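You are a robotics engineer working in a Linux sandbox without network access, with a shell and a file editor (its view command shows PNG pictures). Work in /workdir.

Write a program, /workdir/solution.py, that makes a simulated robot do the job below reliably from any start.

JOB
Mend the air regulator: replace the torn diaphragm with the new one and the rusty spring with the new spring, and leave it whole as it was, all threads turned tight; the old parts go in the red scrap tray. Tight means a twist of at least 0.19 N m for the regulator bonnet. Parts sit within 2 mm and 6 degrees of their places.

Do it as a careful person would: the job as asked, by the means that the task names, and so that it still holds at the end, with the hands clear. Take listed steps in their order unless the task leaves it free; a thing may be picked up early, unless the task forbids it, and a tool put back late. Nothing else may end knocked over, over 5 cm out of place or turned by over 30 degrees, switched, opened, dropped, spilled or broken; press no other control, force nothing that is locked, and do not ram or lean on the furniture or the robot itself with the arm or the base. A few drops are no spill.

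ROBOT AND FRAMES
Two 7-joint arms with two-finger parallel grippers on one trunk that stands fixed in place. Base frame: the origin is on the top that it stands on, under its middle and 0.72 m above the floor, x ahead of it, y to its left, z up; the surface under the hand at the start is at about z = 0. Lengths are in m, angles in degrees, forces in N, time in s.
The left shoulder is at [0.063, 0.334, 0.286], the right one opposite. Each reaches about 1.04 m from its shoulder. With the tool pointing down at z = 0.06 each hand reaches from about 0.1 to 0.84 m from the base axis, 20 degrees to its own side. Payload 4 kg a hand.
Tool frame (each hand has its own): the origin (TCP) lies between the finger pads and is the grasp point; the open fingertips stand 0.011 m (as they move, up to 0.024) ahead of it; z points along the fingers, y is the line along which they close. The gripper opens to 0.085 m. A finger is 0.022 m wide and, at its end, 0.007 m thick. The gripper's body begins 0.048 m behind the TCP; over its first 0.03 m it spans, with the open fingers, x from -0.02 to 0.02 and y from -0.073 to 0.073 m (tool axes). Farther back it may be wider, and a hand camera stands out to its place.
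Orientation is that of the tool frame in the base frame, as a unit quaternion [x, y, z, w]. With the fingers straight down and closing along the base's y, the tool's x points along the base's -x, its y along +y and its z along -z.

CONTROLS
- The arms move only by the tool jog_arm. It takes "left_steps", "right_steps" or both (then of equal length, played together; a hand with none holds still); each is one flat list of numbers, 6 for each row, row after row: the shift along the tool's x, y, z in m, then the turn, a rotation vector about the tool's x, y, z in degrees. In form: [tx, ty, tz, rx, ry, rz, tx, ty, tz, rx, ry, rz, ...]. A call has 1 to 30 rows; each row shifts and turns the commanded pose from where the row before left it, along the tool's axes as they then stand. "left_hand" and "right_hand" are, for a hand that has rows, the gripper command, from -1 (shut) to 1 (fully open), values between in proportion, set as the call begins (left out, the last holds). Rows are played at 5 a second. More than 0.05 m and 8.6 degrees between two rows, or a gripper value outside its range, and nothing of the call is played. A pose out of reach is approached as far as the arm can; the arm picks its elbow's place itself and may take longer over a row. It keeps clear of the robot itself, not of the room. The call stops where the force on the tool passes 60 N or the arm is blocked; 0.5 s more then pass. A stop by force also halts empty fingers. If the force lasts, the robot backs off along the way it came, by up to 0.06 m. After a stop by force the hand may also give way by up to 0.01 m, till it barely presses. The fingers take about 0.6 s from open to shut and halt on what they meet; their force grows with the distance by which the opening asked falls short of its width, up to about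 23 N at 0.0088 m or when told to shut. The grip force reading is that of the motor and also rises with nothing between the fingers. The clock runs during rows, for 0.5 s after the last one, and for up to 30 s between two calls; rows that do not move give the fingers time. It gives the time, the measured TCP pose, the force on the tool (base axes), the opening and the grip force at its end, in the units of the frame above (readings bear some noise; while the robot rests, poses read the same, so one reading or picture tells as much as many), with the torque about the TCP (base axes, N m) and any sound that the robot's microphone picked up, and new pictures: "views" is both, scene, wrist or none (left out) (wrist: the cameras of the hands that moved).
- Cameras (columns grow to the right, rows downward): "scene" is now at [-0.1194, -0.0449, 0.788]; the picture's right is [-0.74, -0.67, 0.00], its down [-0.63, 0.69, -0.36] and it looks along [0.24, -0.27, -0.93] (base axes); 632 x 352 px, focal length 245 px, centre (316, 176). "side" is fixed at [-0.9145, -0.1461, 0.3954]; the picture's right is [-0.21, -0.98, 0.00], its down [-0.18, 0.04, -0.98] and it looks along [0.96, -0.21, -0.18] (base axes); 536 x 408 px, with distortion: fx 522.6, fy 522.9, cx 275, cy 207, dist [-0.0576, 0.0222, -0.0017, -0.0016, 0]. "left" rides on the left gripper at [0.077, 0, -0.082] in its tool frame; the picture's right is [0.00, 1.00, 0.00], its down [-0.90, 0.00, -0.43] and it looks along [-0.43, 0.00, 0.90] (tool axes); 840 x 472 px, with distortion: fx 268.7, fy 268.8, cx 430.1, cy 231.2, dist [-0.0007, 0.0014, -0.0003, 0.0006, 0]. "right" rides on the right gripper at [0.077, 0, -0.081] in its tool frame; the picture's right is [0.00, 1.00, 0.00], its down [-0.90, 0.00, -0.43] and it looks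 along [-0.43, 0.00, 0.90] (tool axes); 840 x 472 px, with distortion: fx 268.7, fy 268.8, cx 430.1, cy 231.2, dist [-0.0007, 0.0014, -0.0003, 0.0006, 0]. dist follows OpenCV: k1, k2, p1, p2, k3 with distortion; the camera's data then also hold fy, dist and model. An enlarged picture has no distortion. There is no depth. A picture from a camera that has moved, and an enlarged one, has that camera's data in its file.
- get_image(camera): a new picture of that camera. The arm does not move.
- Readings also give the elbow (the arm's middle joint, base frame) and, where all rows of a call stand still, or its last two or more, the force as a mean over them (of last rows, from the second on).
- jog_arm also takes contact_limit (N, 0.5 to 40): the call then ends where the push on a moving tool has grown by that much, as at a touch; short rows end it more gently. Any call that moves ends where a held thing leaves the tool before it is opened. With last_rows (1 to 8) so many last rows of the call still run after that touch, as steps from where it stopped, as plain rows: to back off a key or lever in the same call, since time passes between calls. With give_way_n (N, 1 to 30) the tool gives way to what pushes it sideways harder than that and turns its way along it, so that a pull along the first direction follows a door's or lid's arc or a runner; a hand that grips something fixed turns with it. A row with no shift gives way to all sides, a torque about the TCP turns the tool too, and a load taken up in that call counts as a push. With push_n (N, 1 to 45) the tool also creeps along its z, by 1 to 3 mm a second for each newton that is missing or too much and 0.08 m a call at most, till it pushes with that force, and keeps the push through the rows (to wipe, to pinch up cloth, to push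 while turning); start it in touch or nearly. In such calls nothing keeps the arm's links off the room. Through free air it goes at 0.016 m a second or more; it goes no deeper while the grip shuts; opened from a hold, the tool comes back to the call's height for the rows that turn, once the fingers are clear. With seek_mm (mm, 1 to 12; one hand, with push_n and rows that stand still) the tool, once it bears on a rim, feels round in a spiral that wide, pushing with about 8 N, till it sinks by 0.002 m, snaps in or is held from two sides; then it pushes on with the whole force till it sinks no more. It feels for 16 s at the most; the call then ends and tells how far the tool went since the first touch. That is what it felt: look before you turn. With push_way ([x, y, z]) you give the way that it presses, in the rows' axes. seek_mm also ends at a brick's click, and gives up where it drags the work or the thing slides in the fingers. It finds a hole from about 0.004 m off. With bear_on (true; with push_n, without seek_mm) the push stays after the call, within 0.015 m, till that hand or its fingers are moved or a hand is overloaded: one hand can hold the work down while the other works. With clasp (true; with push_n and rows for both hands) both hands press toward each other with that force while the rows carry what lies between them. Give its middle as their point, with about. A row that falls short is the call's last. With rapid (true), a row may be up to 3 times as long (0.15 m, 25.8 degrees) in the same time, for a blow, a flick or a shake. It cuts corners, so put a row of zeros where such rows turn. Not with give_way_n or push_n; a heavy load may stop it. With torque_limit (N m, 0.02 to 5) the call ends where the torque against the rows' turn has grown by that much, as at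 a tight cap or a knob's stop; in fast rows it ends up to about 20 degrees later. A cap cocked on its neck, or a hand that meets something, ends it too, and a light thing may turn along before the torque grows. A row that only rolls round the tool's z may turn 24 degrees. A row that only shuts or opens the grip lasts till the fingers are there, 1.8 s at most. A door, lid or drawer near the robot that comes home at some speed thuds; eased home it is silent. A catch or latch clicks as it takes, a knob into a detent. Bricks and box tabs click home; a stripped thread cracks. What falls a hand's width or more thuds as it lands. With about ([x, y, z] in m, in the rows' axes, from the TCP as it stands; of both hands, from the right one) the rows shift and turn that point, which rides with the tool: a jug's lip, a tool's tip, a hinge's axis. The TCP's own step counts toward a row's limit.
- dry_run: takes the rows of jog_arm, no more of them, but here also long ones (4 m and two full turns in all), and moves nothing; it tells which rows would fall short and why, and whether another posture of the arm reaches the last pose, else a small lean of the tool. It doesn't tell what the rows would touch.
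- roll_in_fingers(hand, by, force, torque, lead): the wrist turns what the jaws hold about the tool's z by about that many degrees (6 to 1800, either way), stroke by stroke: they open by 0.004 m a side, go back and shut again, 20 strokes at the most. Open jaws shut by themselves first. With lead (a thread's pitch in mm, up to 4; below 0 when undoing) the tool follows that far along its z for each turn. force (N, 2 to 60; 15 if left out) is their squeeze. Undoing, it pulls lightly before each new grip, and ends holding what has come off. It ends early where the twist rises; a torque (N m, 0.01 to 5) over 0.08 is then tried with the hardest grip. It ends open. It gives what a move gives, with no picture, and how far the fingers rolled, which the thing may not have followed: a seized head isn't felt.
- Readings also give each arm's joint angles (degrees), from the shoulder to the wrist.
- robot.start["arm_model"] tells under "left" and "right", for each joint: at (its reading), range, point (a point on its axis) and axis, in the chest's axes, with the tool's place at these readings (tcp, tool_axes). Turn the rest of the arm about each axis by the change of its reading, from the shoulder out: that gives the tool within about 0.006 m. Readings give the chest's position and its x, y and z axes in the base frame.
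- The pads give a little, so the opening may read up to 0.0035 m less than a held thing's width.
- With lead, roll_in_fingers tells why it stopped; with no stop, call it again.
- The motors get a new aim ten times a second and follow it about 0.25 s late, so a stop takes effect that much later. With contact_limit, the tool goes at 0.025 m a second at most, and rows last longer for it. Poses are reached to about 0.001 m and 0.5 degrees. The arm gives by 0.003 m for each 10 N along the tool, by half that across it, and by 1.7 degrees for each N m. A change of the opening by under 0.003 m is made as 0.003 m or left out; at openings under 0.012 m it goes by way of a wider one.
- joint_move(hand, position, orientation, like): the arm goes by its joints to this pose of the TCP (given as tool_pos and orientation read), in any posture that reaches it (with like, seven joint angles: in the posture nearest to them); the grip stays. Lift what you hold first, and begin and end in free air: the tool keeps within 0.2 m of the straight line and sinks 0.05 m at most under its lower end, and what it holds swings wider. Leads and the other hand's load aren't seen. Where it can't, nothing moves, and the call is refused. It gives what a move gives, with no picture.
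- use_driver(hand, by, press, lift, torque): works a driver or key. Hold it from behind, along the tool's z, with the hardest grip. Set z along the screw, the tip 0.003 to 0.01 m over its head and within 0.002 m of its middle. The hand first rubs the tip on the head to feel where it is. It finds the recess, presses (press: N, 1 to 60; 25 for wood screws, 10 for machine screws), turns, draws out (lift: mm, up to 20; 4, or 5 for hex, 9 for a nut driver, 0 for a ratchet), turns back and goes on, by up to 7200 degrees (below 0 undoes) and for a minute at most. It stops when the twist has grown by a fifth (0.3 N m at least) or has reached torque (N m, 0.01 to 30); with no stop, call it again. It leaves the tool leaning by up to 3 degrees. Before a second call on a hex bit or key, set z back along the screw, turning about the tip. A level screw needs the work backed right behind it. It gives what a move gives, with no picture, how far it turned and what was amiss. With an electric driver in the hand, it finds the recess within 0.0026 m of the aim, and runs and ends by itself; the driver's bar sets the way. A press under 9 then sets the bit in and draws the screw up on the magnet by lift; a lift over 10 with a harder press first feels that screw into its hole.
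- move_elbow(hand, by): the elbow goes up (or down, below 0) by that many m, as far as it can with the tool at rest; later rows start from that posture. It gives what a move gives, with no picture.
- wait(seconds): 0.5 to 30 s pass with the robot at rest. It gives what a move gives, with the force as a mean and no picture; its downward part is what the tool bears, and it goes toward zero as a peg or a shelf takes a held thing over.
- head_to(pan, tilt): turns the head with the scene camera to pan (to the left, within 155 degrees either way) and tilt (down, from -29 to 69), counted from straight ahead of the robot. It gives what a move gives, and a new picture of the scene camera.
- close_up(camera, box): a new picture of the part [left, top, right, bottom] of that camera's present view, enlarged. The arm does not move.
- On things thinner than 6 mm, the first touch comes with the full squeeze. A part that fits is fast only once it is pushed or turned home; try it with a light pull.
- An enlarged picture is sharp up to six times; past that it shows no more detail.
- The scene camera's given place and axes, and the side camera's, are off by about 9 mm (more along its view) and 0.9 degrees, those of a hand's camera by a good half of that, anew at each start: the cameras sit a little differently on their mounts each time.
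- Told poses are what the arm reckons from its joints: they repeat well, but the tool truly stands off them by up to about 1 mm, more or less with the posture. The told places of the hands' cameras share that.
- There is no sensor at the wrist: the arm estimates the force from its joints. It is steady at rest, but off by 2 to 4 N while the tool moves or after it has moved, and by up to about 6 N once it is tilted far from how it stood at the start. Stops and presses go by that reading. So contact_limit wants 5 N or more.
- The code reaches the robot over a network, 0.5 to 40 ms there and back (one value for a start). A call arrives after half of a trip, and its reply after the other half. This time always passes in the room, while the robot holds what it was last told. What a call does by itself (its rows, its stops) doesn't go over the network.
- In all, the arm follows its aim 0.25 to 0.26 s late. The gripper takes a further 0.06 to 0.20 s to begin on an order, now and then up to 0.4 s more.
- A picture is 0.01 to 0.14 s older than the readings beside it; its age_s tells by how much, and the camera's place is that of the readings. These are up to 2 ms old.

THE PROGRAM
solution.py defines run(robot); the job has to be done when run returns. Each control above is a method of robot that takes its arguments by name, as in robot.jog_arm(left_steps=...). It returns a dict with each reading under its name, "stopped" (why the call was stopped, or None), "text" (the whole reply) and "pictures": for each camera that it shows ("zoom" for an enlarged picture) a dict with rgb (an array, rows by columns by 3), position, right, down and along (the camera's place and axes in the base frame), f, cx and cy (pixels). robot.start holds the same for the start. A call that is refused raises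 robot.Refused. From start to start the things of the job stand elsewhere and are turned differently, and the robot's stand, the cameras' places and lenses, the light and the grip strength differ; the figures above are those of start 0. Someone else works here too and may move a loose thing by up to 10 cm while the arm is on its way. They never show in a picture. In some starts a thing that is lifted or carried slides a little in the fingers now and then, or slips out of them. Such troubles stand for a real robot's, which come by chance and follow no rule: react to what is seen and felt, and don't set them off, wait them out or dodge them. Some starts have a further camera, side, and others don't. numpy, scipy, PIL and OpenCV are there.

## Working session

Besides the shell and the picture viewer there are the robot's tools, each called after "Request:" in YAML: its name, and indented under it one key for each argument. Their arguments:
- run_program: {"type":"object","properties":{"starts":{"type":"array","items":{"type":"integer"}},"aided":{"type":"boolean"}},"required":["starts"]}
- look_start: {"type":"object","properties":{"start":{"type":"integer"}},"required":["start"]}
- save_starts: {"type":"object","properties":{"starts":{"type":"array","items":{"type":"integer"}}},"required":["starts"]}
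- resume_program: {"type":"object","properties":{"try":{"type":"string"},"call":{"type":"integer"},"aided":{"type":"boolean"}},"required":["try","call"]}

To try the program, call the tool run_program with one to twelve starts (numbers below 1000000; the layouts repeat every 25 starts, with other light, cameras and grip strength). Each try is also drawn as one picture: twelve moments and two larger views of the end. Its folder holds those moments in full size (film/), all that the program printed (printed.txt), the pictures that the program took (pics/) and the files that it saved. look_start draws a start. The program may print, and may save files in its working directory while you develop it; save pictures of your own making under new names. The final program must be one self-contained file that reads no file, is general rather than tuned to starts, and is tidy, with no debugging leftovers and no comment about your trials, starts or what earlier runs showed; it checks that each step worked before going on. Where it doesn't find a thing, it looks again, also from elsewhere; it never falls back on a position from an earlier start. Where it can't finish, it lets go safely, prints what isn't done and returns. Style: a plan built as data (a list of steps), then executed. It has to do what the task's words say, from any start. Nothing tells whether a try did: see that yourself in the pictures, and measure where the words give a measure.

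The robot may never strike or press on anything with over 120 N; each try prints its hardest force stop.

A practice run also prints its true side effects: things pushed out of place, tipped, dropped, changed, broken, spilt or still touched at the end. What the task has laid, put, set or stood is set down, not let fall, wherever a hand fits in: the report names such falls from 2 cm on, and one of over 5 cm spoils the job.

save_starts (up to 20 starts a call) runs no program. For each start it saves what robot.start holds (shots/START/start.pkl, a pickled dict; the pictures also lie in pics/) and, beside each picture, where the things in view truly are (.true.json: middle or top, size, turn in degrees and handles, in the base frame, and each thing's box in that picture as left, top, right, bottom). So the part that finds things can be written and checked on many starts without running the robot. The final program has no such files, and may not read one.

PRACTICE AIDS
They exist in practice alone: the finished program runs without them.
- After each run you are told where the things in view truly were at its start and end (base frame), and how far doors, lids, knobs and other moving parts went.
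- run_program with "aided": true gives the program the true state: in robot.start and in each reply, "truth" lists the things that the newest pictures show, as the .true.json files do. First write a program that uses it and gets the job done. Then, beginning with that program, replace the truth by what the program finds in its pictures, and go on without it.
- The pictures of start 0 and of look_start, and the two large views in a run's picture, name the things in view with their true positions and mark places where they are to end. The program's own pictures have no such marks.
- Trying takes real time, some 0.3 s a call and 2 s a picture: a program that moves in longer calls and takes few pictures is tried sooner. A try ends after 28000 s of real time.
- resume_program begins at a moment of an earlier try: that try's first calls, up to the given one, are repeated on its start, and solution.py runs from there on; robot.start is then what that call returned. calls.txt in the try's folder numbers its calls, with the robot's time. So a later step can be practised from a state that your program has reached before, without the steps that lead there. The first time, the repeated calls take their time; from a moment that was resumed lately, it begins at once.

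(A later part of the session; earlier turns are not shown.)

Request:
run_program:
  starts: [2024,2025,2026,2027,2028,2029,2030,2031,2032,2033,2034,2035]

```text
start 2024: the program ran to its end; ended at 599 s after 356 calls; force stops 0; side effects: none; picture: runs/051_start2024/film.png
truly, at the start (base frame, m): new diaphragm middle [0.184, -0.47, 0.009], turned 129.0 degrees; new spring middle [0.192, -0.113, 0.017], turned 37.0 degrees; regulator bonnet middle [0.095, -0.209, 0.094], turned -45.0 degrees; scrap top [0.374, -0.401, 0.004], turned -58.0 degrees; regulator leaflet middle [0.419, -0.046, 0.133], turned -48.0 degrees; red scrap tray middle [0.374, -0.401, 0.015], turned -58.0 degrees
truly, at the end (base frame, m): new diaphragm middle [0.096, -0.208, 0.072], turned 95.0 degrees; new spring middle [0.096, -0.208, 0.084], turned 52.0 degrees; spring button middle [0.095, -0.208, 0.103], turned -45.0 degrees; regulator bonnet middle [0.095, -0.209, 0.094], turned 114.0 degrees; torn diaphragm middle [0.35, -0.443, 0.013], turned -22.0 degrees; rusty spring middle [0.391, -0.395, 0.021], turned 25.0 degrees; scrap top [0.374, -0.402, 0.004], turned -58.0 degrees; regulator leaflet middle [0.419, -0.046, 0.133], turned -48.0 degrees
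Done: calibrate the hand cameras.
Done: map the bench.
Done: locate the regulator.
Done: locate the scrap tray.
Done: locate the new diaphragm.
Done: locate the new spring.
Done: choose where the idle arm waits.
Done: unscrew the bonnet.
Done: lay the bonnet aside.
Done: lay the spring button aside.
Done: scrap the rusty spring.
Trouble while trying to scrap the torn diaphragm: the torn diaphragm slipped in the fingers.
Done: scrap the torn diaphragm.
Done: fit the new diaphragm.
Done: fit the new spring.
Done: put the spring button back.
Done: put the bonnet back.
Done: screw the bonnet tight.
Done: take the hands away.

start 2025: the program ran to its end; ended at 602 s after 357 calls; force stops 0; side effects: none; picture: runs/051_start2025/film.png
truly, at the start (base frame, m): new diaphragm middle [0.167, -0.399, 0.009], turned -72.0 degrees; new spring middle [0.194, -0.158, 0.017], turned 166.0 degrees; regulator bonnet middle [0.095, -0.209, 0.094], turned -45.0 degrees; scrap top [0.287, -0.499, 0.004], turned -28.0 degrees; regulator leaflet middle [0.347, -0.06, 0.133], turned -30.0 degrees; red scrap tray middle [0.287, -0.499, 0.015], turned -28.0 degrees
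truly, at the end (base frame, m): new diaphragm middle [0.095, -0.208, 0.072], turned -91.0 degrees; regulator bonnet middle [0.095, -0.209, 0.094], turned 124.0 degrees; torn diaphragm middle [0.279, -0.518, 0.013], turned -65.0 degrees; rusty spring middle [0.307, -0.465, 0.021], turned 25.0 degrees; scrap top [0.287, -0.499, 0.004], turned -28.0 degrees; regulator leaflet middle [0.347, -0.06, 0.133], turned -30.0 degrees
Done: calibrate the hand cameras.
Done: map the bench.
Done: locate the regulator.
Done: locate the scrap tray.
Done: locate the new diaphragm.
Done: locate the new spring.
Done: choose where the idle arm waits.
Done: unscrew the bonnet.
Done: lay the bonnet aside.
Done: lay the spring button aside.
Done: scrap the rusty spring.
Done: scrap the torn diaphragm.
Done: fit the new diaphragm.
Done: fit the new spring.
Done: put the spring button back.
Done: put the bonnet back.
Done: screw the bonnet tight.
Done: take the hands away.

start 2026: the program ran to its end; ended at 614 s after 346 calls; force stops 0; side effects: none; picture: runs/051_start2026/film.png
truly, at the start (base frame, m): new diaphragm middle [0.172, 0.01, 0.009], turned 39.0 degrees; new spring middle [0.239, -0.121, 0.017], turned 103.0 degrees; regulator bonnet middle [0.08, -0.085, 0.094], turned 90.0 degrees; scrap top [0.08, 0.174, 0.004], turned 116.0 degrees
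truly, at the end (base frame, m): new diaphragm middle [0.08, -0.085, 0.072], turned 51.0 degrees; new spring middle [0.08, -0.085, 0.084], turned 102.0 degrees; regulator bonnet middle [0.08, -0.085, 0.094], turned 80.0 degrees; torn diaphragm middle [0.118, 0.19, 0.013], turned 10.0 degrees; rusty spring middle [0.071, 0.146, 0.021], turned 150.0 degrees; scrap top [0.08, 0.174, 0.004], turned 116.0 degrees
Done: calibrate the hand cameras.
Done: map the bench.
Done: locate the regulator.
Done: locate the scrap tray.
Done: locate the new diaphragm.
Done: locate the new spring.
Done: choose where the idle arm waits.
Done: unscrew the bonnet.
Done: lay the bonnet aside.
Done: lay the spring button aside.
Done: scrap the rusty spring.
Done: scrap the torn diaphragm.
Done: fit the new diaphragm.
Done: fit the new spring.
Done: put the spring button back.
Done: put the bonnet back.
Done: screw the bonnet tight.
Done: take the hands away.

start 2027: the program ran to its end; ended at 636 s after 347 calls; force stops 0; side effects: none; picture: runs/051_start2027/film.png
truly, at the start (base frame, m): new diaphragm middle [0.223, -0.311, 0.009], turned 133.0 degrees; new spring middle [0.129, -0.13, 0.017], turned 3.0 degrees; regulator bonnet middle [0.095, -0.209, 0.094], turned -45.0 degrees; scrap top [0.343, -0.444, 0.004], turned -54.0 degrees; regulator leaflet middle [0.425, -0.129, 0.133], turned -26.0 degrees; red scrap tray middle [0.343, -0.444, 0.015], turned -54.0 degrees
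truly, at the end (base frame, m): new diaphragm middle [0.096, -0.209, 0.072], turned 103.0 degrees; new spring middle [0.095, -0.208, 0.084], turned -86.0 degrees; regulator bonnet middle [0.095, -0.209, 0.094], turned 146.0 degrees; torn diaphragm middle [0.335, -0.471, 0.013], turned -65.0 degrees; rusty spring middle [0.344, -0.416, 0.021], turned 73.0 degrees; scrap top [0.343, -0.444, 0.004], turned -54.0 degrees; regulator leaflet middle [0.425, -0.129, 0.133], turned -26.0 degrees
Done: calibrate the hand cameras.
Done: map the bench.
Done: locate the regulator.
Done: locate the scrap tray.
Done: locate the new diaphragm.
Done: locate the new spring.
Done: choose where the idle arm waits.
Done: unscrew the bonnet.
Done: lay the bonnet aside.
Done: lay the spring button aside.
Done: scrap the rusty spring.
Done: scrap the torn diaphragm.
Done: fit the new diaphragm.
Done: fit the new spring.
Done: put the spring button back.
Done: put the bonnet back.
Done: screw the bonnet tight.
Done: take the hands away.

start 2028: the program ran to its end; ended at 652 s after 371 calls; force stops 0; side effects: none; picture: runs/051_start2028/film.png
truly, at the start (base frame, m): new diaphragm middle [0.094, 0.07, 0.009], turned 48.0 degrees; new spring middle [0.207, 0.083, 0.017], turned -87.0 degrees; regulator bonnet middle [0.12, 0.185, 0.094], turned -90.0 degrees; scrap top [0.177, -0.088, 0.004], turned -93.0 degrees; regulator leaflet middle [0.482, 0.164, 0.133], turned -85.0 degrees
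truly, at the end (base frame, m): new diaphragm middle [0.12, 0.185, 0.072], turned 18.0 degrees; new spring middle [0.12, 0.185, 0.084], turned -87.0 degrees; spring button middle [0.12, 0.185, 0.103], turned -68.0 degrees; regulator bonnet middle [0.12, 0.185, 0.094], turned 111.0 degrees; torn diaphragm middle [0.158, -0.085, 0.013], turned -60.0 degrees; rusty spring middle [0.218, -0.087, 0.021], turned -93.0 degrees; scrap top [0.177, -0.088, 0.004], turned -93.0 degrees; regulator leaflet middle [0.482, 0.164, 0.133], turned -85.0 degrees
Done: calibrate the hand cameras.
Done: map the bench.
Done: locate the regulator.
Done: locate the scrap tray.
Done: locate the new diaphragm.
Done: locate the new spring.
Done: choose where the idle arm waits.
Done: unscrew the bonnet.
Done: lay the bonnet aside.
Done: lay the spring button aside.
Done: scrap the rusty spring.
Done: scrap the torn diaphragm.
Done: fit the new diaphragm.
Done: fit the new spring.
Trouble while trying to put the spring button back: the fingers missed the spring button.
Done: put the spring button back.
Done: put the bonnet back.
Done: screw the bonnet tight.
Done: take the hands away.

start 2029: the program ran to its end; ended at 629 s after 356 calls; force stops 0; side effects: none; picture: runs/051_start2029/film.png
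truly, at the start (base frame, m): new diaphragm middle [0.186, 0.06, 0.009], turned -6.0 degrees; new spring middle [0.253, 0.007, 0.017], turned -16.0 degrees; regulator bonnet middle [0.08, -0.085, 0.094], turned 90.0 degrees; scrap top [0.034, 0.148, 0.004], turned 74.0 degrees
truly, at the end (base frame, m): new diaphragm middle [0.08, -0.085, 0.072], turned -6.0 degrees; new spring middle [0.08, -0.085, 0.084], turned -27.0 degrees; regulator bonnet middle [0.08, -0.085, 0.094], turned 80.0 degrees; torn diaphragm middle [0.016, 0.153, 0.013], turned 120.0 degrees; rusty spring middle [0.049, 0.123, 0.021], turned 50.0 degrees; scrap top [0.034, 0.148, 0.004], turned 74.0 degrees
Done: calibrate the hand cameras.
Done: map the bench.
Done: locate the regulator.
Done: locate the scrap tray.
Done: locate the new diaphragm.
Done: locate the new spring.
Done: choose where the idle arm waits.
Done: unscrew the bonnet.
Done: lay the bonnet aside.
Done: lay the spring button aside.
Done: scrap the rusty spring.
Done: scrap the torn diaphragm.
Done: fit the new diaphragm.
Done: fit the new spring.
Done: put the spring button back.
Done: put the bonnet back.
Done: screw the bonnet tight.
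Done: take the hands away.

start 2030: the program ran to its end; ended at 757 s after 369 calls; force stops 0; side effects: none; picture: runs/051_start2030/film.png
truly, at the start (base frame, m): new diaphragm middle [0.162, -0.384, 0.009], turned 127.0 degrees; new spring middle [0.203, -0.304, 0.017], turned 139.0 degrees; regulator bonnet middle [0.095, -0.209, 0.094], turned -45.0 degrees; scrap top [0.333, -0.42, 0.004], turned -50.0 degrees; regulator leaflet middle [0.381, -0.103, 0.133], turned -53.0 degrees; red scrap tray middle [0.333, -0.42, 0.015], turned -50.0 degrees
truly, at the end (base frame, m): new diaphragm middle [0.096, -0.209, 0.072], turned 117.0 degrees; new spring middle [0.095, -0.208, 0.084], turned 18.0 degrees; regulator bonnet middle [0.095, -0.209, 0.094], turned 150.0 degrees; torn diaphragm middle [0.317, -0.462, 0.013], turned -5.0 degrees; rusty spring middle [0.349, -0.407, 0.021], turned 15.0 degrees; scrap top [0.333, -0.42, 0.004], turned -50.0 degrees; regulator leaflet middle [0.381, -0.103, 0.133], turned -53.0 degrees
Done: calibrate the hand cameras.
Done: map the bench.
Done: locate the regulator.
Done: locate the scrap tray.
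Done: locate the new diaphragm.
Done: locate the new spring.
Done: choose where the idle arm waits.
Done: unscrew the bonnet.
Done: lay the bonnet aside.
Done: lay the spring button aside.
Done: scrap the rusty spring.
Done: scrap the torn diaphragm.
Done: fit the new diaphragm.
Trouble while trying to fit the new spring: the new spring is not where it was.
Done: fit the new spring.
Done: put the spring button back.
Done: put the bonnet back.
Done: screw the bonnet tight.
Done: take the hands away.

start 2031: the program ran to its end; ended at 582 s after 344 calls; force stops 0; side effects: none; picture: runs/051_start2031/film.png
truly, at the start (base frame, m): new diaphragm middle [0.164, -0.334, 0.009], turned 120.0 degrees; new spring middle [0.133, -0.155, 0.017], turned 180.0 degrees; regulator bonnet middle [0.095, -0.209, 0.094], turned -45.0 degrees; scrap top [0.302, -0.457, 0.004], turned -67.0 degrees; regulator leaflet middle [0.341, -0.124, 0.133], turned -52.0 degrees; red scrap tray middle [0.302, -0.457, 0.015], turned -67.0 degrees
truly, at the end (base frame, m): new diaphragm middle [0.095, -0.208, 0.072], turned 112.0 degrees; new spring middle [0.095, -0.208, 0.084], turned 153.0 degrees; regulator bonnet middle [0.095, -0.209, 0.094], turned 145.0 degrees; torn diaphragm middle [0.293, -0.482, 0.013], turned 5.0 degrees; rusty spring middle [0.314, -0.428, 0.021], turned 25.0 degrees; scrap top [0.302, -0.457, 0.004], turned -67.0 degrees; regulator leaflet middle [0.341, -0.124, 0.133], turned -52.0 degrees
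Done: calibrate the hand cameras.
Done: map the bench.
Done: locate the regulator.
Done: locate the scrap tray.
Done: locate the new diaphragm.
Done: locate the new spring.
Done: choose where the idle arm waits.
Done: unscrew the bonnet.
Done: lay the bonnet aside.
Done: lay the spring button aside.
Done: scrap the rusty spring.
Done: scrap the torn diaphragm.
Done: fit the new diaphragm.
Done: fit the new spring.
Done: put the spring button back.
Done: put the bonnet back.
Done: screw the bonnet tight.
Done: take the hands away.

start 2032: the program ran to its end; ended at 604 s after 353 calls; force stops 0; side effects: none; picture: runs/051_start2032/film.png
truly, at the start (base frame, m): new diaphragm middle [0.197, 0.279, 0.009], turned 17.0 degrees; new spring middle [0.24, 0.125, 0.017], turned -35.0 degrees; regulator bonnet middle [0.13, 0.165, 0.094], turned 90.0 degrees; scrap top [0.209, 0.469, 0.004], turned 75.0 degrees; red scrap tray middle [0.209, 0.469, 0.015], turned 75.0 degrees
truly, at the end (base frame, m): new diaphragm middle [0.13, 0.165, 0.072], turned 17.0 degrees; new spring middle [0.13, 0.164, 0.084], turned -17.0 degrees; spring button middle [0.13, 0.165, 0.103], turned 109.0 degrees; regulator bonnet middle [0.13, 0.165, 0.094], turned -129.0 degrees; torn diaphragm middle [0.249, 0.457, 0.013], turned 150.0 degrees; rusty spring middle [0.205, 0.448, 0.021], turned 160.0 degrees; scrap top [0.209, 0.469, 0.004], turned 75.0 degrees; red scrap tray middle [0.209, 0.469, 0.015], turned 75.0 degrees
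Done: calibrate the hand cameras.
Done: map the bench.
Done: locate the regulator.
Done: locate the scrap tray.
Done: locate the new diaphragm.
Done: locate the new spring.
Done: choose where the idle arm waits.
Done: unscrew the bonnet.
Done: lay the bonnet aside.
Done: lay the spring button aside.
Done: scrap the rusty spring.
Done: scrap the torn diaphragm.
Done: fit the new diaphragm.
Done: fit the new spring.
Done: put the spring button back.
Done: put the bonnet back.
Done: screw the bonnet tight.
Done: take the hands away.

start 2033: the program ran to its end; ended at 602 s after 350 calls; force stops 0; side effects: none; picture: runs/051_start2033/film.png
truly, at the start (base frame, m): new diaphragm middle [0.209, -0.089, 0.009], turned -56.0 degrees; new spring middle [0.166, 0.041, 0.017], turned -59.0 degrees; regulator bonnet middle [0.08, -0.085, 0.094], turned 90.0 degrees; scrap top [0.123, 0.174, 0.004], turned 83.0 degrees
truly, at the end (base frame, m): new diaphragm middle [0.08, -0.085, 0.072], turned 44.0 degrees; new spring middle [0.08, -0.086, 0.084], turned -50.0 degrees; regulator bonnet middle [0.08, -0.085, 0.094], turned -12.0 degrees; torn diaphragm middle [0.163, 0.168, 0.013], turned 142.0 degrees; rusty spring middle [0.102, 0.157, 0.021], turned 49.0 degrees; scrap top [0.123, 0.174, 0.004], turned 83.0 degrees; red scrap tray middle [0.123, 0.174, 0.015], turned 83.0 degrees
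Done: calibrate the hand cameras.
Done: map the bench.
Done: locate the regulator.
Done: locate the scrap tray.
Done: locate the new diaphragm.
Done: locate the new spring.
Done: choose where the idle arm waits.
Done: unscrew the bonnet.
Done: lay the bonnet aside.
Done: lay the spring button aside.
Done: scrap the rusty spring.
Done: scrap the torn diaphragm.
Done: fit the new diaphragm.
Done: fit the new spring.
Done: put the spring button back.
Done: put the bonnet back.
Done: screw the bonnet tight.
Done: take the hands away.

start 2034: the program ran to its end; ended at 613 s after 360 calls; force stops 0; side effects: none; picture: runs/051_start2034/film.png
truly, at the start (base frame, m): new diaphragm middle [0.225, -0.124, 0.009], turned 138.0 degrees; new spring middle [0.047, -0.088, 0.017], turned -168.0 degrees; regulator bonnet middle [0.08, -0.185, 0.094], turned 90.0 degrees; scrap top [0.113, 0.14, 0.004], turned 104.0 degrees
truly, at the end (base frame, m): new diaphragm middle [0.08, -0.185, 0.072], turned -172.0 degrees; new spring middle [0.081, -0.184, 0.084], turned -88.0 degrees; regulator bonnet middle [0.08, -0.185, 0.094], turned -51.0 degrees; torn diaphragm middle [0.088, 0.156, 0.013], turned 50.0 degrees; rusty spring middle [0.136, 0.127, 0.021], turned -20.0 degrees; scrap top [0.113, 0.14, 0.004], turned 104.0 degrees
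Done: calibrate the hand cameras.
Done: map the bench.
Done: locate the regulator.
Done: locate the scrap tray.
Done: locate the new diaphragm.
Done: locate the new spring.
Done: choose where the idle arm waits.
Done: unscrew the bonnet.
Done: lay the bonnet aside.
Done: lay the spring button aside.
Done: scrap the rusty spring.
Done: scrap the torn diaphragm.
Done: fit the new diaphragm.
Done: fit the new spring.
Done: put the spring button back.
Done: put the bonnet back.
Done: screw the bonnet tight.
Done: take the hands away.

start 2035: the program ran to its end; ended at 649 s after 357 calls; force stops 0; side effects: none; picture: runs/051_start2035/film.png
truly, at the start (base frame, m): new diaphragm middle [0.055, -0.096, 0.009], turned -113.0 degrees; new spring middle [0.271, -0.337, 0.017], turned 97.0 degrees; regulator bonnet middle [0.095, -0.209, 0.094], turned -45.0 degrees; scrap top [0.299, -0.492, 0.004], turned -18.0 degrees; regulator leaflet middle [0.407, -0.053, 0.133], turned -46.0 degrees; red scrap tray middle [0.299, -0.492, 0.015], turned -18.0 degrees
truly, at the end (base frame, m): new diaphragm middle [0.095, -0.208, 0.072], turned 8.0 degrees; new spring middle [0.096, -0.208, 0.084], turned 56.0 degrees; regulator bonnet middle [0.095, -0.209, 0.094], turned 112.0 degrees; torn diaphragm middle [0.295, -0.511, 0.013], turned -55.0 degrees; rusty spring middle [0.314, -0.453, 0.021], turned 4.0 degrees; scrap top [0.299, -0.492, 0.004], turned -18.0 degrees; regulator leaflet middle [0.407, -0.053, 0.133], turned -46.0 degrees
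Done: calibrate the hand cameras.
Done: map the bench.
Done: locate the regulator.
Done: locate the scrap tray.
Done: locate the new diaphragm.
Done: locate the new spring.
Done: choose where the idle arm waits.
Done: unscrew the bonnet.
Done: lay the bonnet aside.
Done: lay the spring button aside.
Done: scrap the rusty spring.
Done: scrap the torn diaphragm.
Done: fit the new diaphragm.
Done: fit the new spring.
Done: put the spring button back.
Done: put the bonnet back.
Done: screw the bonnet tight.
Done: take the hands away.
```

View /workdir/runs/051_start2025/film.png

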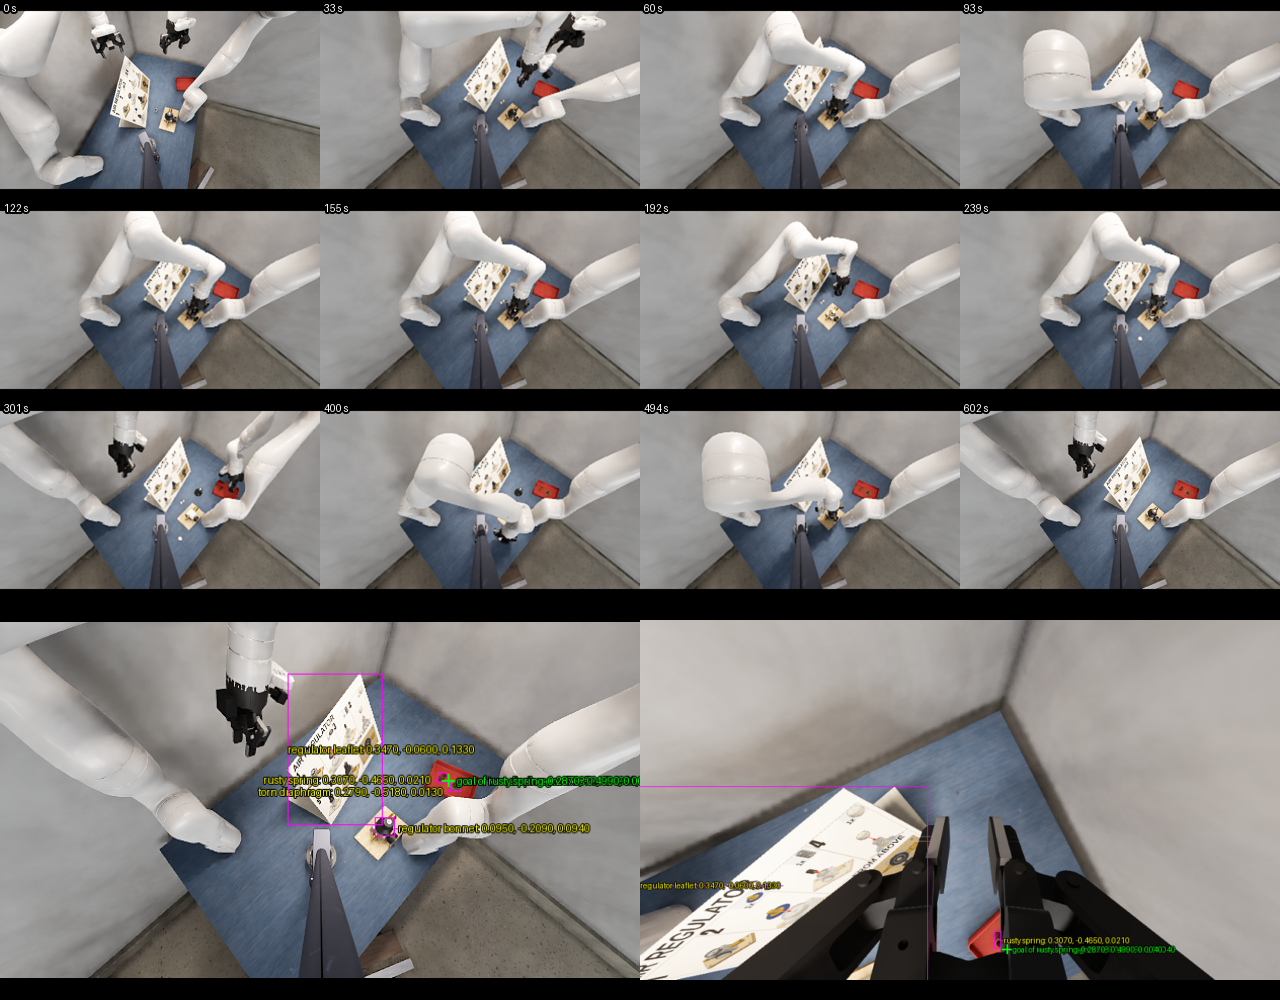

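Request:
run_program:
  starts: [2036,2037,2038,2039,2040,2041,2042,2043,2044,2045,2046,2047]

```text
start 2036: the program ran to its end; ended at 595 s after 345 calls; force stops 0; side effects: none; picture: runs/052_start2036/film.png
truly, at the start (base frame, m): new diaphragm middle [0.153, -0.029, 0.009], turned 175.0 degrees; new spring middle [0.218, -0.206, 0.017], turned -24.0 degrees; regulator bonnet middle [0.13, -0.185, 0.094], turned 90.0 degrees; scrap top [0.155, 0.146, 0.004], turned 67.0 degrees
truly, at the end (base frame, m): new diaphragm middle [0.13, -0.185, 0.072], turned -166.0 degrees; new spring middle [0.13, -0.185, 0.084], turned -34.0 degrees; regulator bonnet middle [0.13, -0.185, 0.094], turned -50.0 degrees; torn diaphragm middle [0.137, 0.153, 0.013], turned 60.0 degrees; rusty spring middle [0.193, 0.129, 0.021], turned 41.0 degrees; scrap top [0.155, 0.146, 0.004], turned 67.0 degrees
Done: calibrate the hand cameras.
Done: map the bench.
Done: locate the regulator.
Done: locate the scrap tray.
Done: locate the new diaphragm.
Done: locate the new spring.
Done: choose where the idle arm waits.
Done: unscrew the bonnet.
Done: lay the bonnet aside.
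Done: lay the spring button aside.
Done: scrap the rusty spring.
Done: scrap the torn diaphragm.
Done: fit the new diaphragm.
Done: fit the new spring.
Done: put the spring button back.
Done: put the bonnet back.
Done: screw the bonnet tight.
Done: take the hands away.

start 2037: the program ran to its end; ended at 652 s after 353 calls; force stops 0; side effects: none; picture: runs/052_start2037/film.png
truly, at the start (base frame, m): new diaphragm middle [0.097, 0.08, 0.009], turned -110.0 degrees; new spring middle [0.188, -0.056, 0.017], turned 113.0 degrees; regulator bonnet middle [0.03, -0.135, 0.094], turned 90.0 degrees; scrap top [0.062, 0.202, 0.004], turned 91.0 degrees
truly, at the end (base frame, m): new diaphragm middle [0.03, -0.135, 0.072], turned -160.0 degrees; new spring middle [0.029, -0.135, 0.084], turned 113.0 degrees; regulator bonnet middle [0.03, -0.135, 0.094], turned -96.0 degrees; torn diaphragm middle [0.022, 0.218, 0.013], turned -20.0 degrees; rusty spring middle [0.062, 0.199, 0.021], turned -27.0 degrees; scrap top [0.062, 0.202, 0.004], turned 91.0 degrees
Done: calibrate the hand cameras.
Done: map the bench.
Done: locate the regulator.
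Done: locate the scrap tray.
Done: locate the new diaphragm.
Done: locate the new spring.
Done: choose where the idle arm waits.
Done: unscrew the bonnet.
Done: lay the bonnet aside.
Done: lay the spring button aside.
Done: scrap the rusty spring.
Done: scrap the torn diaphragm.
Done: fit the new diaphragm.
Done: fit the new spring.
Done: put the spring button back.
Done: put the bonnet back.
Done: screw the bonnet tight.
Done: take the hands away.

start 2038: the program ran to its end; ended at 790 s after 401 calls; force stops 0; side effects: none; picture: runs/052_start2038/film.png
truly, at the start (base frame, m): new diaphragm middle [0.198, -0.334, 0.009], turned 107.0 degrees; new spring middle [0.228, -0.208, 0.017], turned 26.0 degrees; regulator bonnet middle [0.095, -0.209, 0.094], turned -45.0 degrees; scrap top [0.318, -0.389, 0.004], turned -42.0 degrees; regulator leaflet middle [0.377, -0.152, 0.133], turned -46.0 degrees; red scrap tray middle [0.318, -0.389, 0.015], turned -42.0 degrees
truly, at the end (base frame, m): new diaphragm middle [0.095, -0.208, 0.072], turned 90.0 degrees; new spring middle [0.095, -0.208, 0.084], turned 129.0 degrees; regulator bonnet middle [0.095, -0.209, 0.094], turned -155.0 degrees; torn diaphragm middle [0.308, -0.434, 0.013], turned 5.0 degrees; rusty spring middle [0.319, -0.391, 0.021], turned -4.0 degrees; scrap top [0.318, -0.39, 0.004], turned -42.0 degrees; regulator leaflet middle [0.377, -0.152, 0.133], turned -46.0 degrees
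Done: calibrate the hand cameras.
Done: map the bench.
Done: locate the regulator.
Done: locate the scrap tray.
Done: locate the new diaphragm.
Done: locate the new spring.
Done: choose where the idle arm waits.
Done: unscrew the bonnet.
Done: lay the bonnet aside.
Done: lay the spring button aside.
Done: scrap the rusty spring.
Done: scrap the torn diaphragm.
Done: fit the new diaphragm.
Done: fit the new spring.
Done: put the spring button back.
Done: put the bonnet back.
Done: screw the bonnet tight.
Done: take the hands away.

start 2039: the program ran to its end; ended at 881 s after 397 calls; force stops 0; side effects: none; picture: runs/052_start2039/film.png
truly, at the start (base frame, m): new diaphragm middle [0.167, -0.324, 0.009], turned 171.0 degrees; new spring middle [0.036, -0.113, 0.017], turned -140.0 degrees; regulator bonnet middle [0.095, -0.209, 0.094], turned -45.0 degrees; scrap top [0.294, -0.453, 0.004], turned -42.0 degrees; regulator leaflet middle [0.31, -0.023, 0.133], turned -50.0 degrees; red scrap tray middle [0.294, -0.453, 0.015], turned -42.0 degrees
truly, at the end (base frame, m): new diaphragm middle [0.095, -0.208, 0.072], turned -135.0 degrees; new spring middle [0.095, -0.208, 0.084], turned 117.0 degrees; spring button middle [0.095, -0.208, 0.103], turned -135.0 degrees; regulator bonnet middle [0.095, -0.209, 0.094], turned 151.0 degrees; torn diaphragm middle [0.279, -0.468, 0.013], turned -15.0 degrees; rusty spring middle [0.32, -0.424, 0.021], turned -15.0 degrees; scrap top [0.294, -0.453, 0.004], turned -42.0 degrees; regulator leaflet middle [0.31, -0.023, 0.133], turned -50.0 degrees
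Done: calibrate the hand cameras.
Done: map the bench.
Done: locate the regulator.
Done: locate the scrap tray.
Done: locate the new diaphragm.
Done: locate the new spring.
Done: choose where the idle arm waits.
Done: unscrew the bonnet.
Done: lay the bonnet aside.
Done: lay the spring button aside.
Done: scrap the rusty spring.
Done: scrap the torn diaphragm.
Done: fit the new diaphragm.
Trouble while trying to fit the new spring: the new spring slipped in the fingers.
Done: fit the new spring.
Done: put the spring button back.
Done: put the bonnet back.
Done: screw the bonnet tight.
Done: take the hands away.

start 2040: the program ran to its end; ended at 1118 s after 412 calls; force stops 0; side effects: none; picture: runs/052_start2040/film.png
truly, at the start (base frame, m): new diaphragm middle [0.166, -0.339, 0.009], turned -67.0 degrees; new spring middle [0.222, -0.235, 0.017], turned -43.0 degrees; regulator bonnet middle [0.095, -0.209, 0.094], turned -45.0 degrees; scrap top [0.31, -0.399, 0.004], turned -31.0 degrees; regulator leaflet middle [0.431, -0.082, 0.133], turned -59.0 degrees; red scrap tray middle [0.31, -0.399, 0.015], turned -31.0 degrees
truly, at the end (base frame, m): new diaphragm middle [0.096, -0.209, 0.072], turned -89.0 degrees; new spring middle [0.096, -0.209, 0.084], turned -1.0 degrees; spring button middle [0.096, -0.209, 0.103], turned -45.0 degrees; regulator bonnet middle [0.095, -0.209, 0.094], turned 124.0 degrees; torn diaphragm middle [0.301, -0.418, 0.013], turned 5.0 degrees; rusty spring middle [0.332, -0.366, 0.021], turned 14.0 degrees; scrap top [0.31, -0.4, 0.004], turned -31.0 degrees; regulator leaflet middle [0.431, -0.082, 0.133], turned -59.0 degrees
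Done: calibrate the hand cameras.
Done: map the bench.
Done: locate the regulator.
Done: locate the scrap tray.
Done: locate the new diaphragm.
Trouble while trying to locate the new spring: the new spring is not to be seen.
Done: locate the new spring.
Done: choose where the idle arm waits.
Done: unscrew the bonnet.
Done: lay the bonnet aside.
Done: lay the spring button aside.
Done: scrap the rusty spring.
Done: scrap the torn diaphragm.
Done: fit the new diaphragm.
Trouble while trying to fit the new spring: the new spring slipped in the fingers.
Done: fit the new spring.
Done: put the spring button back.
Done: put the bonnet back.
Done: screw the bonnet tight.
Done: take the hands away.

start 2041: the program ran to its end; ended at 595 s after 348 calls; force stops 0; side effects: none; picture: runs/052_start2041/film.png
truly, at the start (base frame, m): new diaphragm middle [0.249, 0.3, 0.009], turned 60.0 degrees; new spring middle [0.213, 0.23, 0.017], turned 134.0 degrees; regulator bonnet middle [0.13, 0.165, 0.094], turned 90.0 degrees; scrap top [0.202, 0.472, 0.004], turned 113.0 degrees; red scrap tray middle [0.202, 0.472, 0.015], turned 113.0 degrees
truly, at the end (base frame, m): new diaphragm middle [0.13, 0.165, 0.072], turned 40.0 degrees; new spring middle [0.13, 0.164, 0.084], turned 153.0 degrees; spring button middle [0.13, 0.164, 0.103], turned 50.0 degrees; regulator bonnet middle [0.13, 0.165, 0.094], turned -156.0 degrees; torn diaphragm middle [0.241, 0.486, 0.013], turned 149.0 degrees; rusty spring middle [0.194, 0.444, 0.021], turned 99.0 degrees; scrap top [0.202, 0.472, 0.004], turned 113.0 degrees; red scrap tray middle [0.202, 0.472, 0.015], turned 113.0 degrees
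Done: calibrate the hand cameras.
Done: map the bench.
Done: locate the regulator.
Done: locate the scrap tray.
Done: locate the new diaphragm.
Done: locate the new spring.
Done: choose where the idle arm waits.
Done: unscrew the bonnet.
Done: lay the bonnet aside.
Done: lay the spring button aside.
Done: scrap the rusty spring.
Done: scrap the torn diaphragm.
Done: fit the new diaphragm.
Done: fit the new spring.
Done: put the spring button back.
Done: put the bonnet back.
Done: screw the bonnet tight.
Done: take the hands away.

start 2042: the program ran to its end; ended at 656 s after 364 calls; force stops 0; side effects: none; picture: runs/052_start2042/film.png
truly, at the start (base frame, m): new diaphragm middle [0.163, -0.209, 0.009], turned -40.0 degrees; new spring middle [0.003, -0.259, 0.017], turned 97.0 degrees; regulator bonnet middle [0.025, -0.138, 0.094], turned -45.0 degrees; scrap top [0.225, -0.369, 0.004], turned -60.0 degrees; regulator leaflet middle [0.221, 0.061, 0.133], turned -33.0 degrees
truly, at the end (base frame, m): new diaphragm middle [0.025, -0.138, 0.072], turned 13.0 degrees; new spring middle [0.024, -0.137, 0.084], turned 38.0 degrees; regulator bonnet middle [0.025, -0.138, 0.094], turned 164.0 degrees; torn diaphragm middle [0.211, -0.377, 0.013], turned -75.0 degrees; rusty spring middle [0.264, -0.348, 0.021], turned -72.0 degrees; scrap top [0.225, -0.369, 0.004], turned -60.0 degrees; regulator leaflet middle [0.221, 0.061, 0.133], turned -33.0 degrees
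Done: calibrate the hand cameras.
Done: map the bench.
Done: locate the regulator.
Done: locate the scrap tray.
Done: locate the new diaphragm.
Done: locate the new spring.
Done: choose where the idle arm waits.
Done: unscrew the bonnet.
Done: lay the bonnet aside.
Done: lay the spring button aside.
Done: scrap the rusty spring.
Done: scrap the torn diaphragm.
Done: fit the new diaphragm.
Done: fit the new spring.
Done: put the spring button back.
Done: put the bonnet back.
Done: screw the bonnet tight.
Done: take the hands away.

start 2043: the program ran to its end; ended at 676 s after 377 calls; force stops 0; side effects: none; picture: runs/052_start2043/film.png
truly, at the start (base frame, m): new diaphragm middle [0.183, -0.05, 0.009], turned 68.0 degrees; new spring middle [0.12, 0.02, 0.017], turned 25.0 degrees; regulator bonnet middle [0.08, -0.185, 0.094], turned 90.0 degrees; scrap top [0.023, 0.148, 0.004], turned 94.0 degrees
truly, at the end (base frame, m): new diaphragm middle [0.08, -0.185, 0.072], turned 36.0 degrees; new spring middle [0.081, -0.185, 0.084], turned 33.0 degrees; spring button middle [0.08, -0.185, 0.103], turned -60.0 degrees; regulator bonnet middle [0.08, -0.185, 0.094], turned -77.0 degrees; torn diaphragm middle [0.044, 0.15, 0.013], turned 10.0 degrees; rusty spring middle [-0.015, 0.145, 0.021], turned -80.0 degrees; scrap top [0.023, 0.148, 0.004], turned 94.0 degrees
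Done: calibrate the hand cameras.
Done: map the bench.
Done: locate the regulator.
Done: locate the scrap tray.
Done: locate the new diaphragm.
Done: locate the new spring.
Done: choose where the idle arm waits.
Done: unscrew the bonnet.
Done: lay the bonnet aside.
Done: lay the spring button aside.
Done: scrap the rusty spring.
Done: scrap the torn diaphragm.
Trouble while trying to fit the new diaphragm: the fingers missed the new diaphragm.
Done: fit the new diaphragm.
Done: fit the new spring.
Done: put the spring button back.
Done: put the bonnet back.
Done: screw the bonnet tight.
Done: take the hands away.

start 2044: the program ran to its end; ended at 599 s after 347 calls; force stops 0; side effects: none; picture: runs/052_start2044/film.png
truly, at the start (base frame, m): new diaphragm middle [0.168, 0.02, 0.009], turned -25.0 degrees; new spring middle [0.172, -0.057, 0.017], turned -19.0 degrees; regulator bonnet middle [0.08, -0.085, 0.094], turned 90.0 degrees; scrap top [0.076, 0.154, 0.004], turned 75.0 degrees
truly, at the end (base frame, m): new diaphragm middle [0.08, -0.085, 0.072], turned -26.0 degrees; new spring middle [0.079, -0.085, 0.084], turned -61.0 degrees; regulator bonnet middle [0.08, -0.085, 0.094], turned -41.0 degrees; torn diaphragm middle [0.037, 0.162, 0.013], turned 157.0 degrees; rusty spring middle [0.089, 0.127, 0.021], turned 40.0 degrees; scrap top [0.076, 0.154, 0.004], turned 75.0 degrees
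Done: calibrate the hand cameras.
Done: map the bench.
Done: locate the regulator.
Done: locate the scrap tray.
Done: locate the new diaphragm.
Done: locate the new spring.
Done: choose where the idle arm waits.
Trouble while trying to unscrew the bonnet: the regulator bonnet slipped in the fingers.
Done: unscrew the bonnet.
Done: lay the bonnet aside.
Done: lay the spring button aside.
Done: scrap the rusty spring.
Done: scrap the torn diaphragm.
Done: fit the new diaphragm.
Done: fit the new spring.
Done: put the spring button back.
Done: put the bonnet back.
Done: screw the bonnet tight.
Done: take the hands away.

start 2045: the program ran to its end; ended at 703 s after 380 calls; force stops 0; side effects: none; picture: runs/052_start2045/film.png
truly, at the start (base frame, m): new diaphragm middle [0.215, -0.032, 0.009], turned -159.0 degrees; new spring middle [0.117, 0.031, 0.017], turned -99.0 degrees; regulator bonnet middle [0.08, -0.085, 0.094], turned 90.0 degrees; scrap top [0.079, 0.167, 0.004], turned 64.0 degrees
truly, at the end (base frame, m): new diaphragm middle [0.08, -0.085, 0.072], turned -46.0 degrees; new spring middle [0.08, -0.086, 0.084], turned -67.0 degrees; spring button middle [0.08, -0.086, 0.103], turned -18.0 degrees; regulator bonnet middle [0.08, -0.085, 0.094], turned 75.0 degrees; torn diaphragm middle [0.043, 0.184, 0.013], turned -58.0 degrees; rusty spring middle [0.088, 0.139, 0.021], turned 40.0 degrees; scrap top [0.079, 0.167, 0.004], turned 64.0 degrees
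Done: calibrate the hand cameras.
Done: map the bench.
Done: locate the regulator.
Done: locate the scrap tray.
Done: locate the new diaphragm.
Done: locate the new spring.
Done: choose where the idle arm waits.
Done: unscrew the bonnet.
Done: lay the bonnet aside.
Done: lay the spring button aside.
Done: scrap the rusty spring.
Done: scrap the torn diaphragm.
Trouble while trying to fit the new diaphragm: the new diaphragm slipped in the fingers.
Done: fit the new diaphragm.
Done: fit the new spring.
Done: put the spring button back.
Done: put the bonnet back.
Done: screw the bonnet tight.
Done: take the hands away.

start 2046: the program ran to its end; ended at 631 s after 356 calls; force stops 0; side effects: none; picture: runs/052_start2046/film.png
truly, at the start (base frame, m): new diaphragm middle [0.13, -0.066, 0.009], turned -165.0 degrees; new spring middle [0.161, -0.144, 0.017], turned -166.0 degrees; regulator bonnet middle [0.03, -0.135, 0.094], turned 90.0 degrees; scrap top [0.09, 0.174, 0.004], turned 112.0 degrees
truly, at the end (base frame, m): new diaphragm middle [0.03, -0.135, 0.072], turned 175.0 degrees; new spring middle [0.031, -0.135, 0.084], turned -173.0 degrees; regulator bonnet middle [0.03, -0.135, 0.094], turned 49.0 degrees; torn diaphragm middle [0.062, 0.187, 0.013], turned 7.0 degrees; rusty spring middle [0.115, 0.164, 0.021], turned 30.0 degrees; scrap top [0.09, 0.174, 0.004], turned 112.0 degrees
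Done: calibrate the hand cameras.
Done: map the bench.
Done: locate the regulator.
Done: locate the scrap tray.
Done: locate the new diaphragm.
Done: locate the new spring.
Done: choose where the idle arm waits.
Done: unscrew the bonnet.
Done: lay the bonnet aside.
Done: lay the spring button aside.
Done: scrap the rusty spring.
Done: scrap the torn diaphragm.
Done: fit the new diaphragm.
Done: fit the new spring.
Done: put the spring button back.
Done: put the bonnet back.
Done: screw the bonnet tight.
Done: take the hands away.

start 2047: the program ran to its end; ended at 588 s after 343 calls; force stops 0; side effects: none; picture: runs/052_start2047/film.png
truly, at the start (base frame, m): new diaphragm middle [0.252, 0.005, 0.009], turned -103.0 degrees; new spring middle [0.031, -0.11, 0.017], turned 53.0 degrees; regulator bonnet middle [0.13, -0.035, 0.094], turned 90.0 degrees; scrap top [0.162, 0.161, 0.004], turned -6.0 degrees
truly, at the end (base frame, m): new diaphragm middle [0.13, -0.035, 0.072], turned -112.0 degrees; new spring middle [0.129, -0.035, 0.084], turned 106.0 degrees; regulator bonnet middle [0.13, -0.035, 0.094], turned -82.0 degrees; torn diaphragm middle [0.184, 0.177, 0.013], turned -100.0 degrees; rusty spring middle [0.141, 0.142, 0.021], turned 69.0 degrees; scrap top [0.162, 0.161, 0.004], turned -6.0 degrees; red scrap tray middle [0.162, 0.161, 0.015], turned -6.0 degrees
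Done: calibrate the hand cameras.
Done: map the bench.
Done: locate the regulator.
Done: locate the scrap tray.
Done: locate the new diaphragm.
Done: locate the new spring.
Done: choose where the idle arm waits.
Done: unscrew the bonnet.
Done: lay the bonnet aside.
Done: lay the spring button aside.
Done: scrap the rusty spring.
Done: scrap the torn diaphragm.
Done: fit the new diaphragm.
Done: fit the new spring.
Done: put the spring button back.
Done: put the bonnet back.
Done: screw the bonnet tight.
Done: take the hands away.
```

Request:
run_program:
  starts: [2048]

```text
start 2048: the program ran to its end; ended at 606 s after 353 calls; force stops 0; side effects: none; picture: runs/053_start2048/film.png
truly, at the start (base frame, m): new diaphragm middle [0.092, -0.102, 0.009], turned -155.0 degrees; new spring middle [0.234, -0.158, 0.017], turned 79.0 degrees; regulator bonnet middle [0.095, -0.209, 0.094], turned -45.0 degrees; scrap top [0.278, -0.474, 0.004], turned -48.0 degrees; regulator leaflet middle [0.36, -0.075, 0.133], turned -49.0 degrees; red scrap tray middle [0.278, -0.474, 0.015], turned -48.0 degrees
truly, at the end (base frame, m): new diaphragm middle [0.096, -0.209, 0.072], turned -35.0 degrees; new spring middle [0.096, -0.209, 0.084], turned 179.0 degrees; regulator bonnet middle [0.095, -0.209, 0.094], turned 146.0 degrees; torn diaphragm middle [0.249, -0.502, 0.013], turned -74.0 degrees; rusty spring middle [0.292, -0.461, 0.021], turned -5.0 degrees; scrap top [0.278, -0.474, 0.004], turned -48.0 degrees
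Done: calibrate the hand cameras.
Done: map the bench.
Done: locate the regulator.
Done: locate the scrap tray.
Done: locate the new diaphragm.
Done: locate the new spring.
Done: choose where the idle arm waits.
Done: unscrew the bonnet.
Done: lay the bonnet aside.
Done: lay the spring button aside.
Done: scrap the rusty spring.
Done: scrap the torn diaphragm.
Done: fit the new diaphragm.
Done: fit the new spring.
Done: put the spring button back.
Done: put the bonnet back.
Done: screw the bonnet tight.
Done: take the hands away.
```

```bash
cd /workdir; for s in 2038 2040 2045 2046 2047; do echo "== $s"; tail -13 runs/052_start$s/calls.txt | tr '\n' ';'; echo; done; head -60 runs/052_start2040/calls.txt | tr '\n' ';'; cat dev/x_tight.py; python3 - <<'E'
from PIL import Image, ImageDraw
import glob,os
fs=[f for f in sorted(glob.glob('/workdir/runs/052_start2040/pics/*.png')) if 14<=int(os.path.basename(f)[:3])<=60][:24]
W,H=320,220
im=Image.new('RGB',(W*6,H*4))
for i,f in enumerate(fs):
    a=Image.open(f).convert('RGB'); a.thumbnail((W,H))
    ImageDraw.Draw(a).text((4,4),os.path.basename(f),fill=(255,255,0))
    im.paste(a,((i%6)*W,(i//6)*H))
im.save('/tmp/m2040.png')
E
```

```text
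== 2038
388 772.9 s jog_arm;389 773.8 s jog_arm;390 774.5 s jog_arm;391 775.7 s jog_arm;392 776.7 s jog_arm;393 778.0 s jog_arm;394 779.4 s jog_arm;395 781.9 s jog_arm;396 784.0 s jog_arm;397 785.0 s wait;398 785.1 s close_up;399 788.4 s joint_move;400 790.4 s joint_move;
== 2040
400 1098.5 s jog_arm;401 1100.1 s jog_arm;402 1101.0 s jog_arm;403 1101.9 s jog_arm;404 1103.3 s jog_arm;405 1104.2 s jog_arm;406 1105.5 s jog_arm;407 1106.4 s jog_arm;408 1109.1 s jog_arm;409 1111.2 s jog_arm;410 1112.2 s wait;411 1112.3 s close_up;412 1117.8 s joint_move;
== 2045
368 683.8 s jog_arm;369 684.7 s jog_arm;370 685.4 s jog_arm;371 686.8 s jog_arm;372 687.6 s jog_arm;373 688.9 s jog_arm;374 689.8 s jog_arm;375 690.7 s jog_arm;376 692.8 s jog_arm;377 693.8 s wait;378 693.8 s close_up;379 696.4 s joint_move;380 703.4 s joint_move;
== 2046
344 611.7 s jog_arm;345 612.7 s jog_arm;346 613.6 s jog_arm;347 614.3 s jog_arm;348 616.0 s jog_arm;349 617.0 s jog_arm;350 618.3 s jog_arm;351 619.4 s jog_arm;352 620.3 s jog_arm;353 622.5 s jog_arm;354 623.5 s wait;355 623.5 s close_up;356 630.6 s joint_move;
== 2047
331 567.5 s jog_arm;332 568.4 s jog_arm;333 569.3 s jog_arm;334 570.0 s jog_arm;335 571.4 s jog_arm;336 572.3 s jog_arm;337 573.6 s jog_arm;338 574.5 s jog_arm;339 577.2 s jog_arm;340 579.3 s jog_arm;341 580.3 s wait;342 580.3 s close_up;343 587.7 s joint_move;
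1 0.9 s jog_arm;2 2.0 s wait;3 2.0 s close_up;4 3.8 s jog_arm;5 4.8 s wait;6 4.8 s close_up;7 7.0 s head_to;8 13.0 s joint_move;9 13.0 s get_image;10 13.4 s close_up;11 19.0 s joint_move;12 21.4 s joint_move;13 21.4 s get_image;14 29.4 s joint_move;15 29.4 s get_image;16 29.6 s close_up;17 30.6 s get_image;18 30.9 s close_up;19 32.8 s close_up;20 34.8 s close_up;21 40.3 s joint_move;22 40.3 s get_image;23 40.5 s close_up;24 42.7 s close_up;25 44.6 s close_up;26 61.8 s joint_move;27 61.8 s get_image;28 66.9 s joint_move;29 66.9 s get_image;30 67.1 s close_up;31 69.2 s close_up;32 88.6 s joint_move;33 91.2 s joint_move;34 91.2 s get_image;35 94.8 s joint_move;36 110.3 s joint_move;37 110.3 s get_image;38 110.6 s close_up;39 112.7 s close_up;40 114.8 s close_up;41 122.2 s joint_move;42 122.3 s get_image;43 122.5 s close_up;44 140.8 s joint_move;45 143.9 s joint_move;46 143.9 s get_image;47 144.1 s close_up;48 150.9 s joint_move;49 153.8 s joint_move;50 155.6 s jog_arm;51 160.6 s joint_move;52 161.7 s wait;53 161.7 s close_up;54 162.9 s jog_arm;55 165.9 s jog_arm;56 166.8 s jog_arm;57 167.7 s jog_arm;58 168.8 s jog_arm;59 171.7 s jog_arm;60 172.7 s jog_arm;

def run(robot):
    np.set_printoptions(precision=4, suppress=True, linewidth=220)
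    st = dict(robot.start)
    arm = Arm.__new__(Arm); arm.robot = robot; arm.hand = "left"; arm.note(st); arm.aim = arm.pose
    def truth():
        r = robot.get_image(camera="left")
        return [(t["centre"] if "centre" in t else t["top"], t["yaw"]) for t in r["truth"] if t["name"] == "regulator bonnet"][0]
    axis = at_height(np.array(truth()[0]), 0.057)
    print(yaw_of(arm.pose), arm.torque, truth())
    y0 = yaw_of(arm.aim)
    for i in range(N):
        stopped = arm.twist(axis, -96, -0.0004, torque_limit=0.3)
        t1 = truth(); a = yaw_of(arm.pose); T = arm.torque
        arm.open_to(0.0443); t2 = truth()
        arm.twist(axis, wrap(y0 - yaw_of(arm.aim))); t3 = truth()
        arm.open_to(0); t4 = truth()
        print(f"stop {stopped} turned {wrap(y0 - a):.1f} T={T}", t1, t2[1], t3[1], t4[1], arm.pose.pos)
    print(" " * 2100)
N = 11
```

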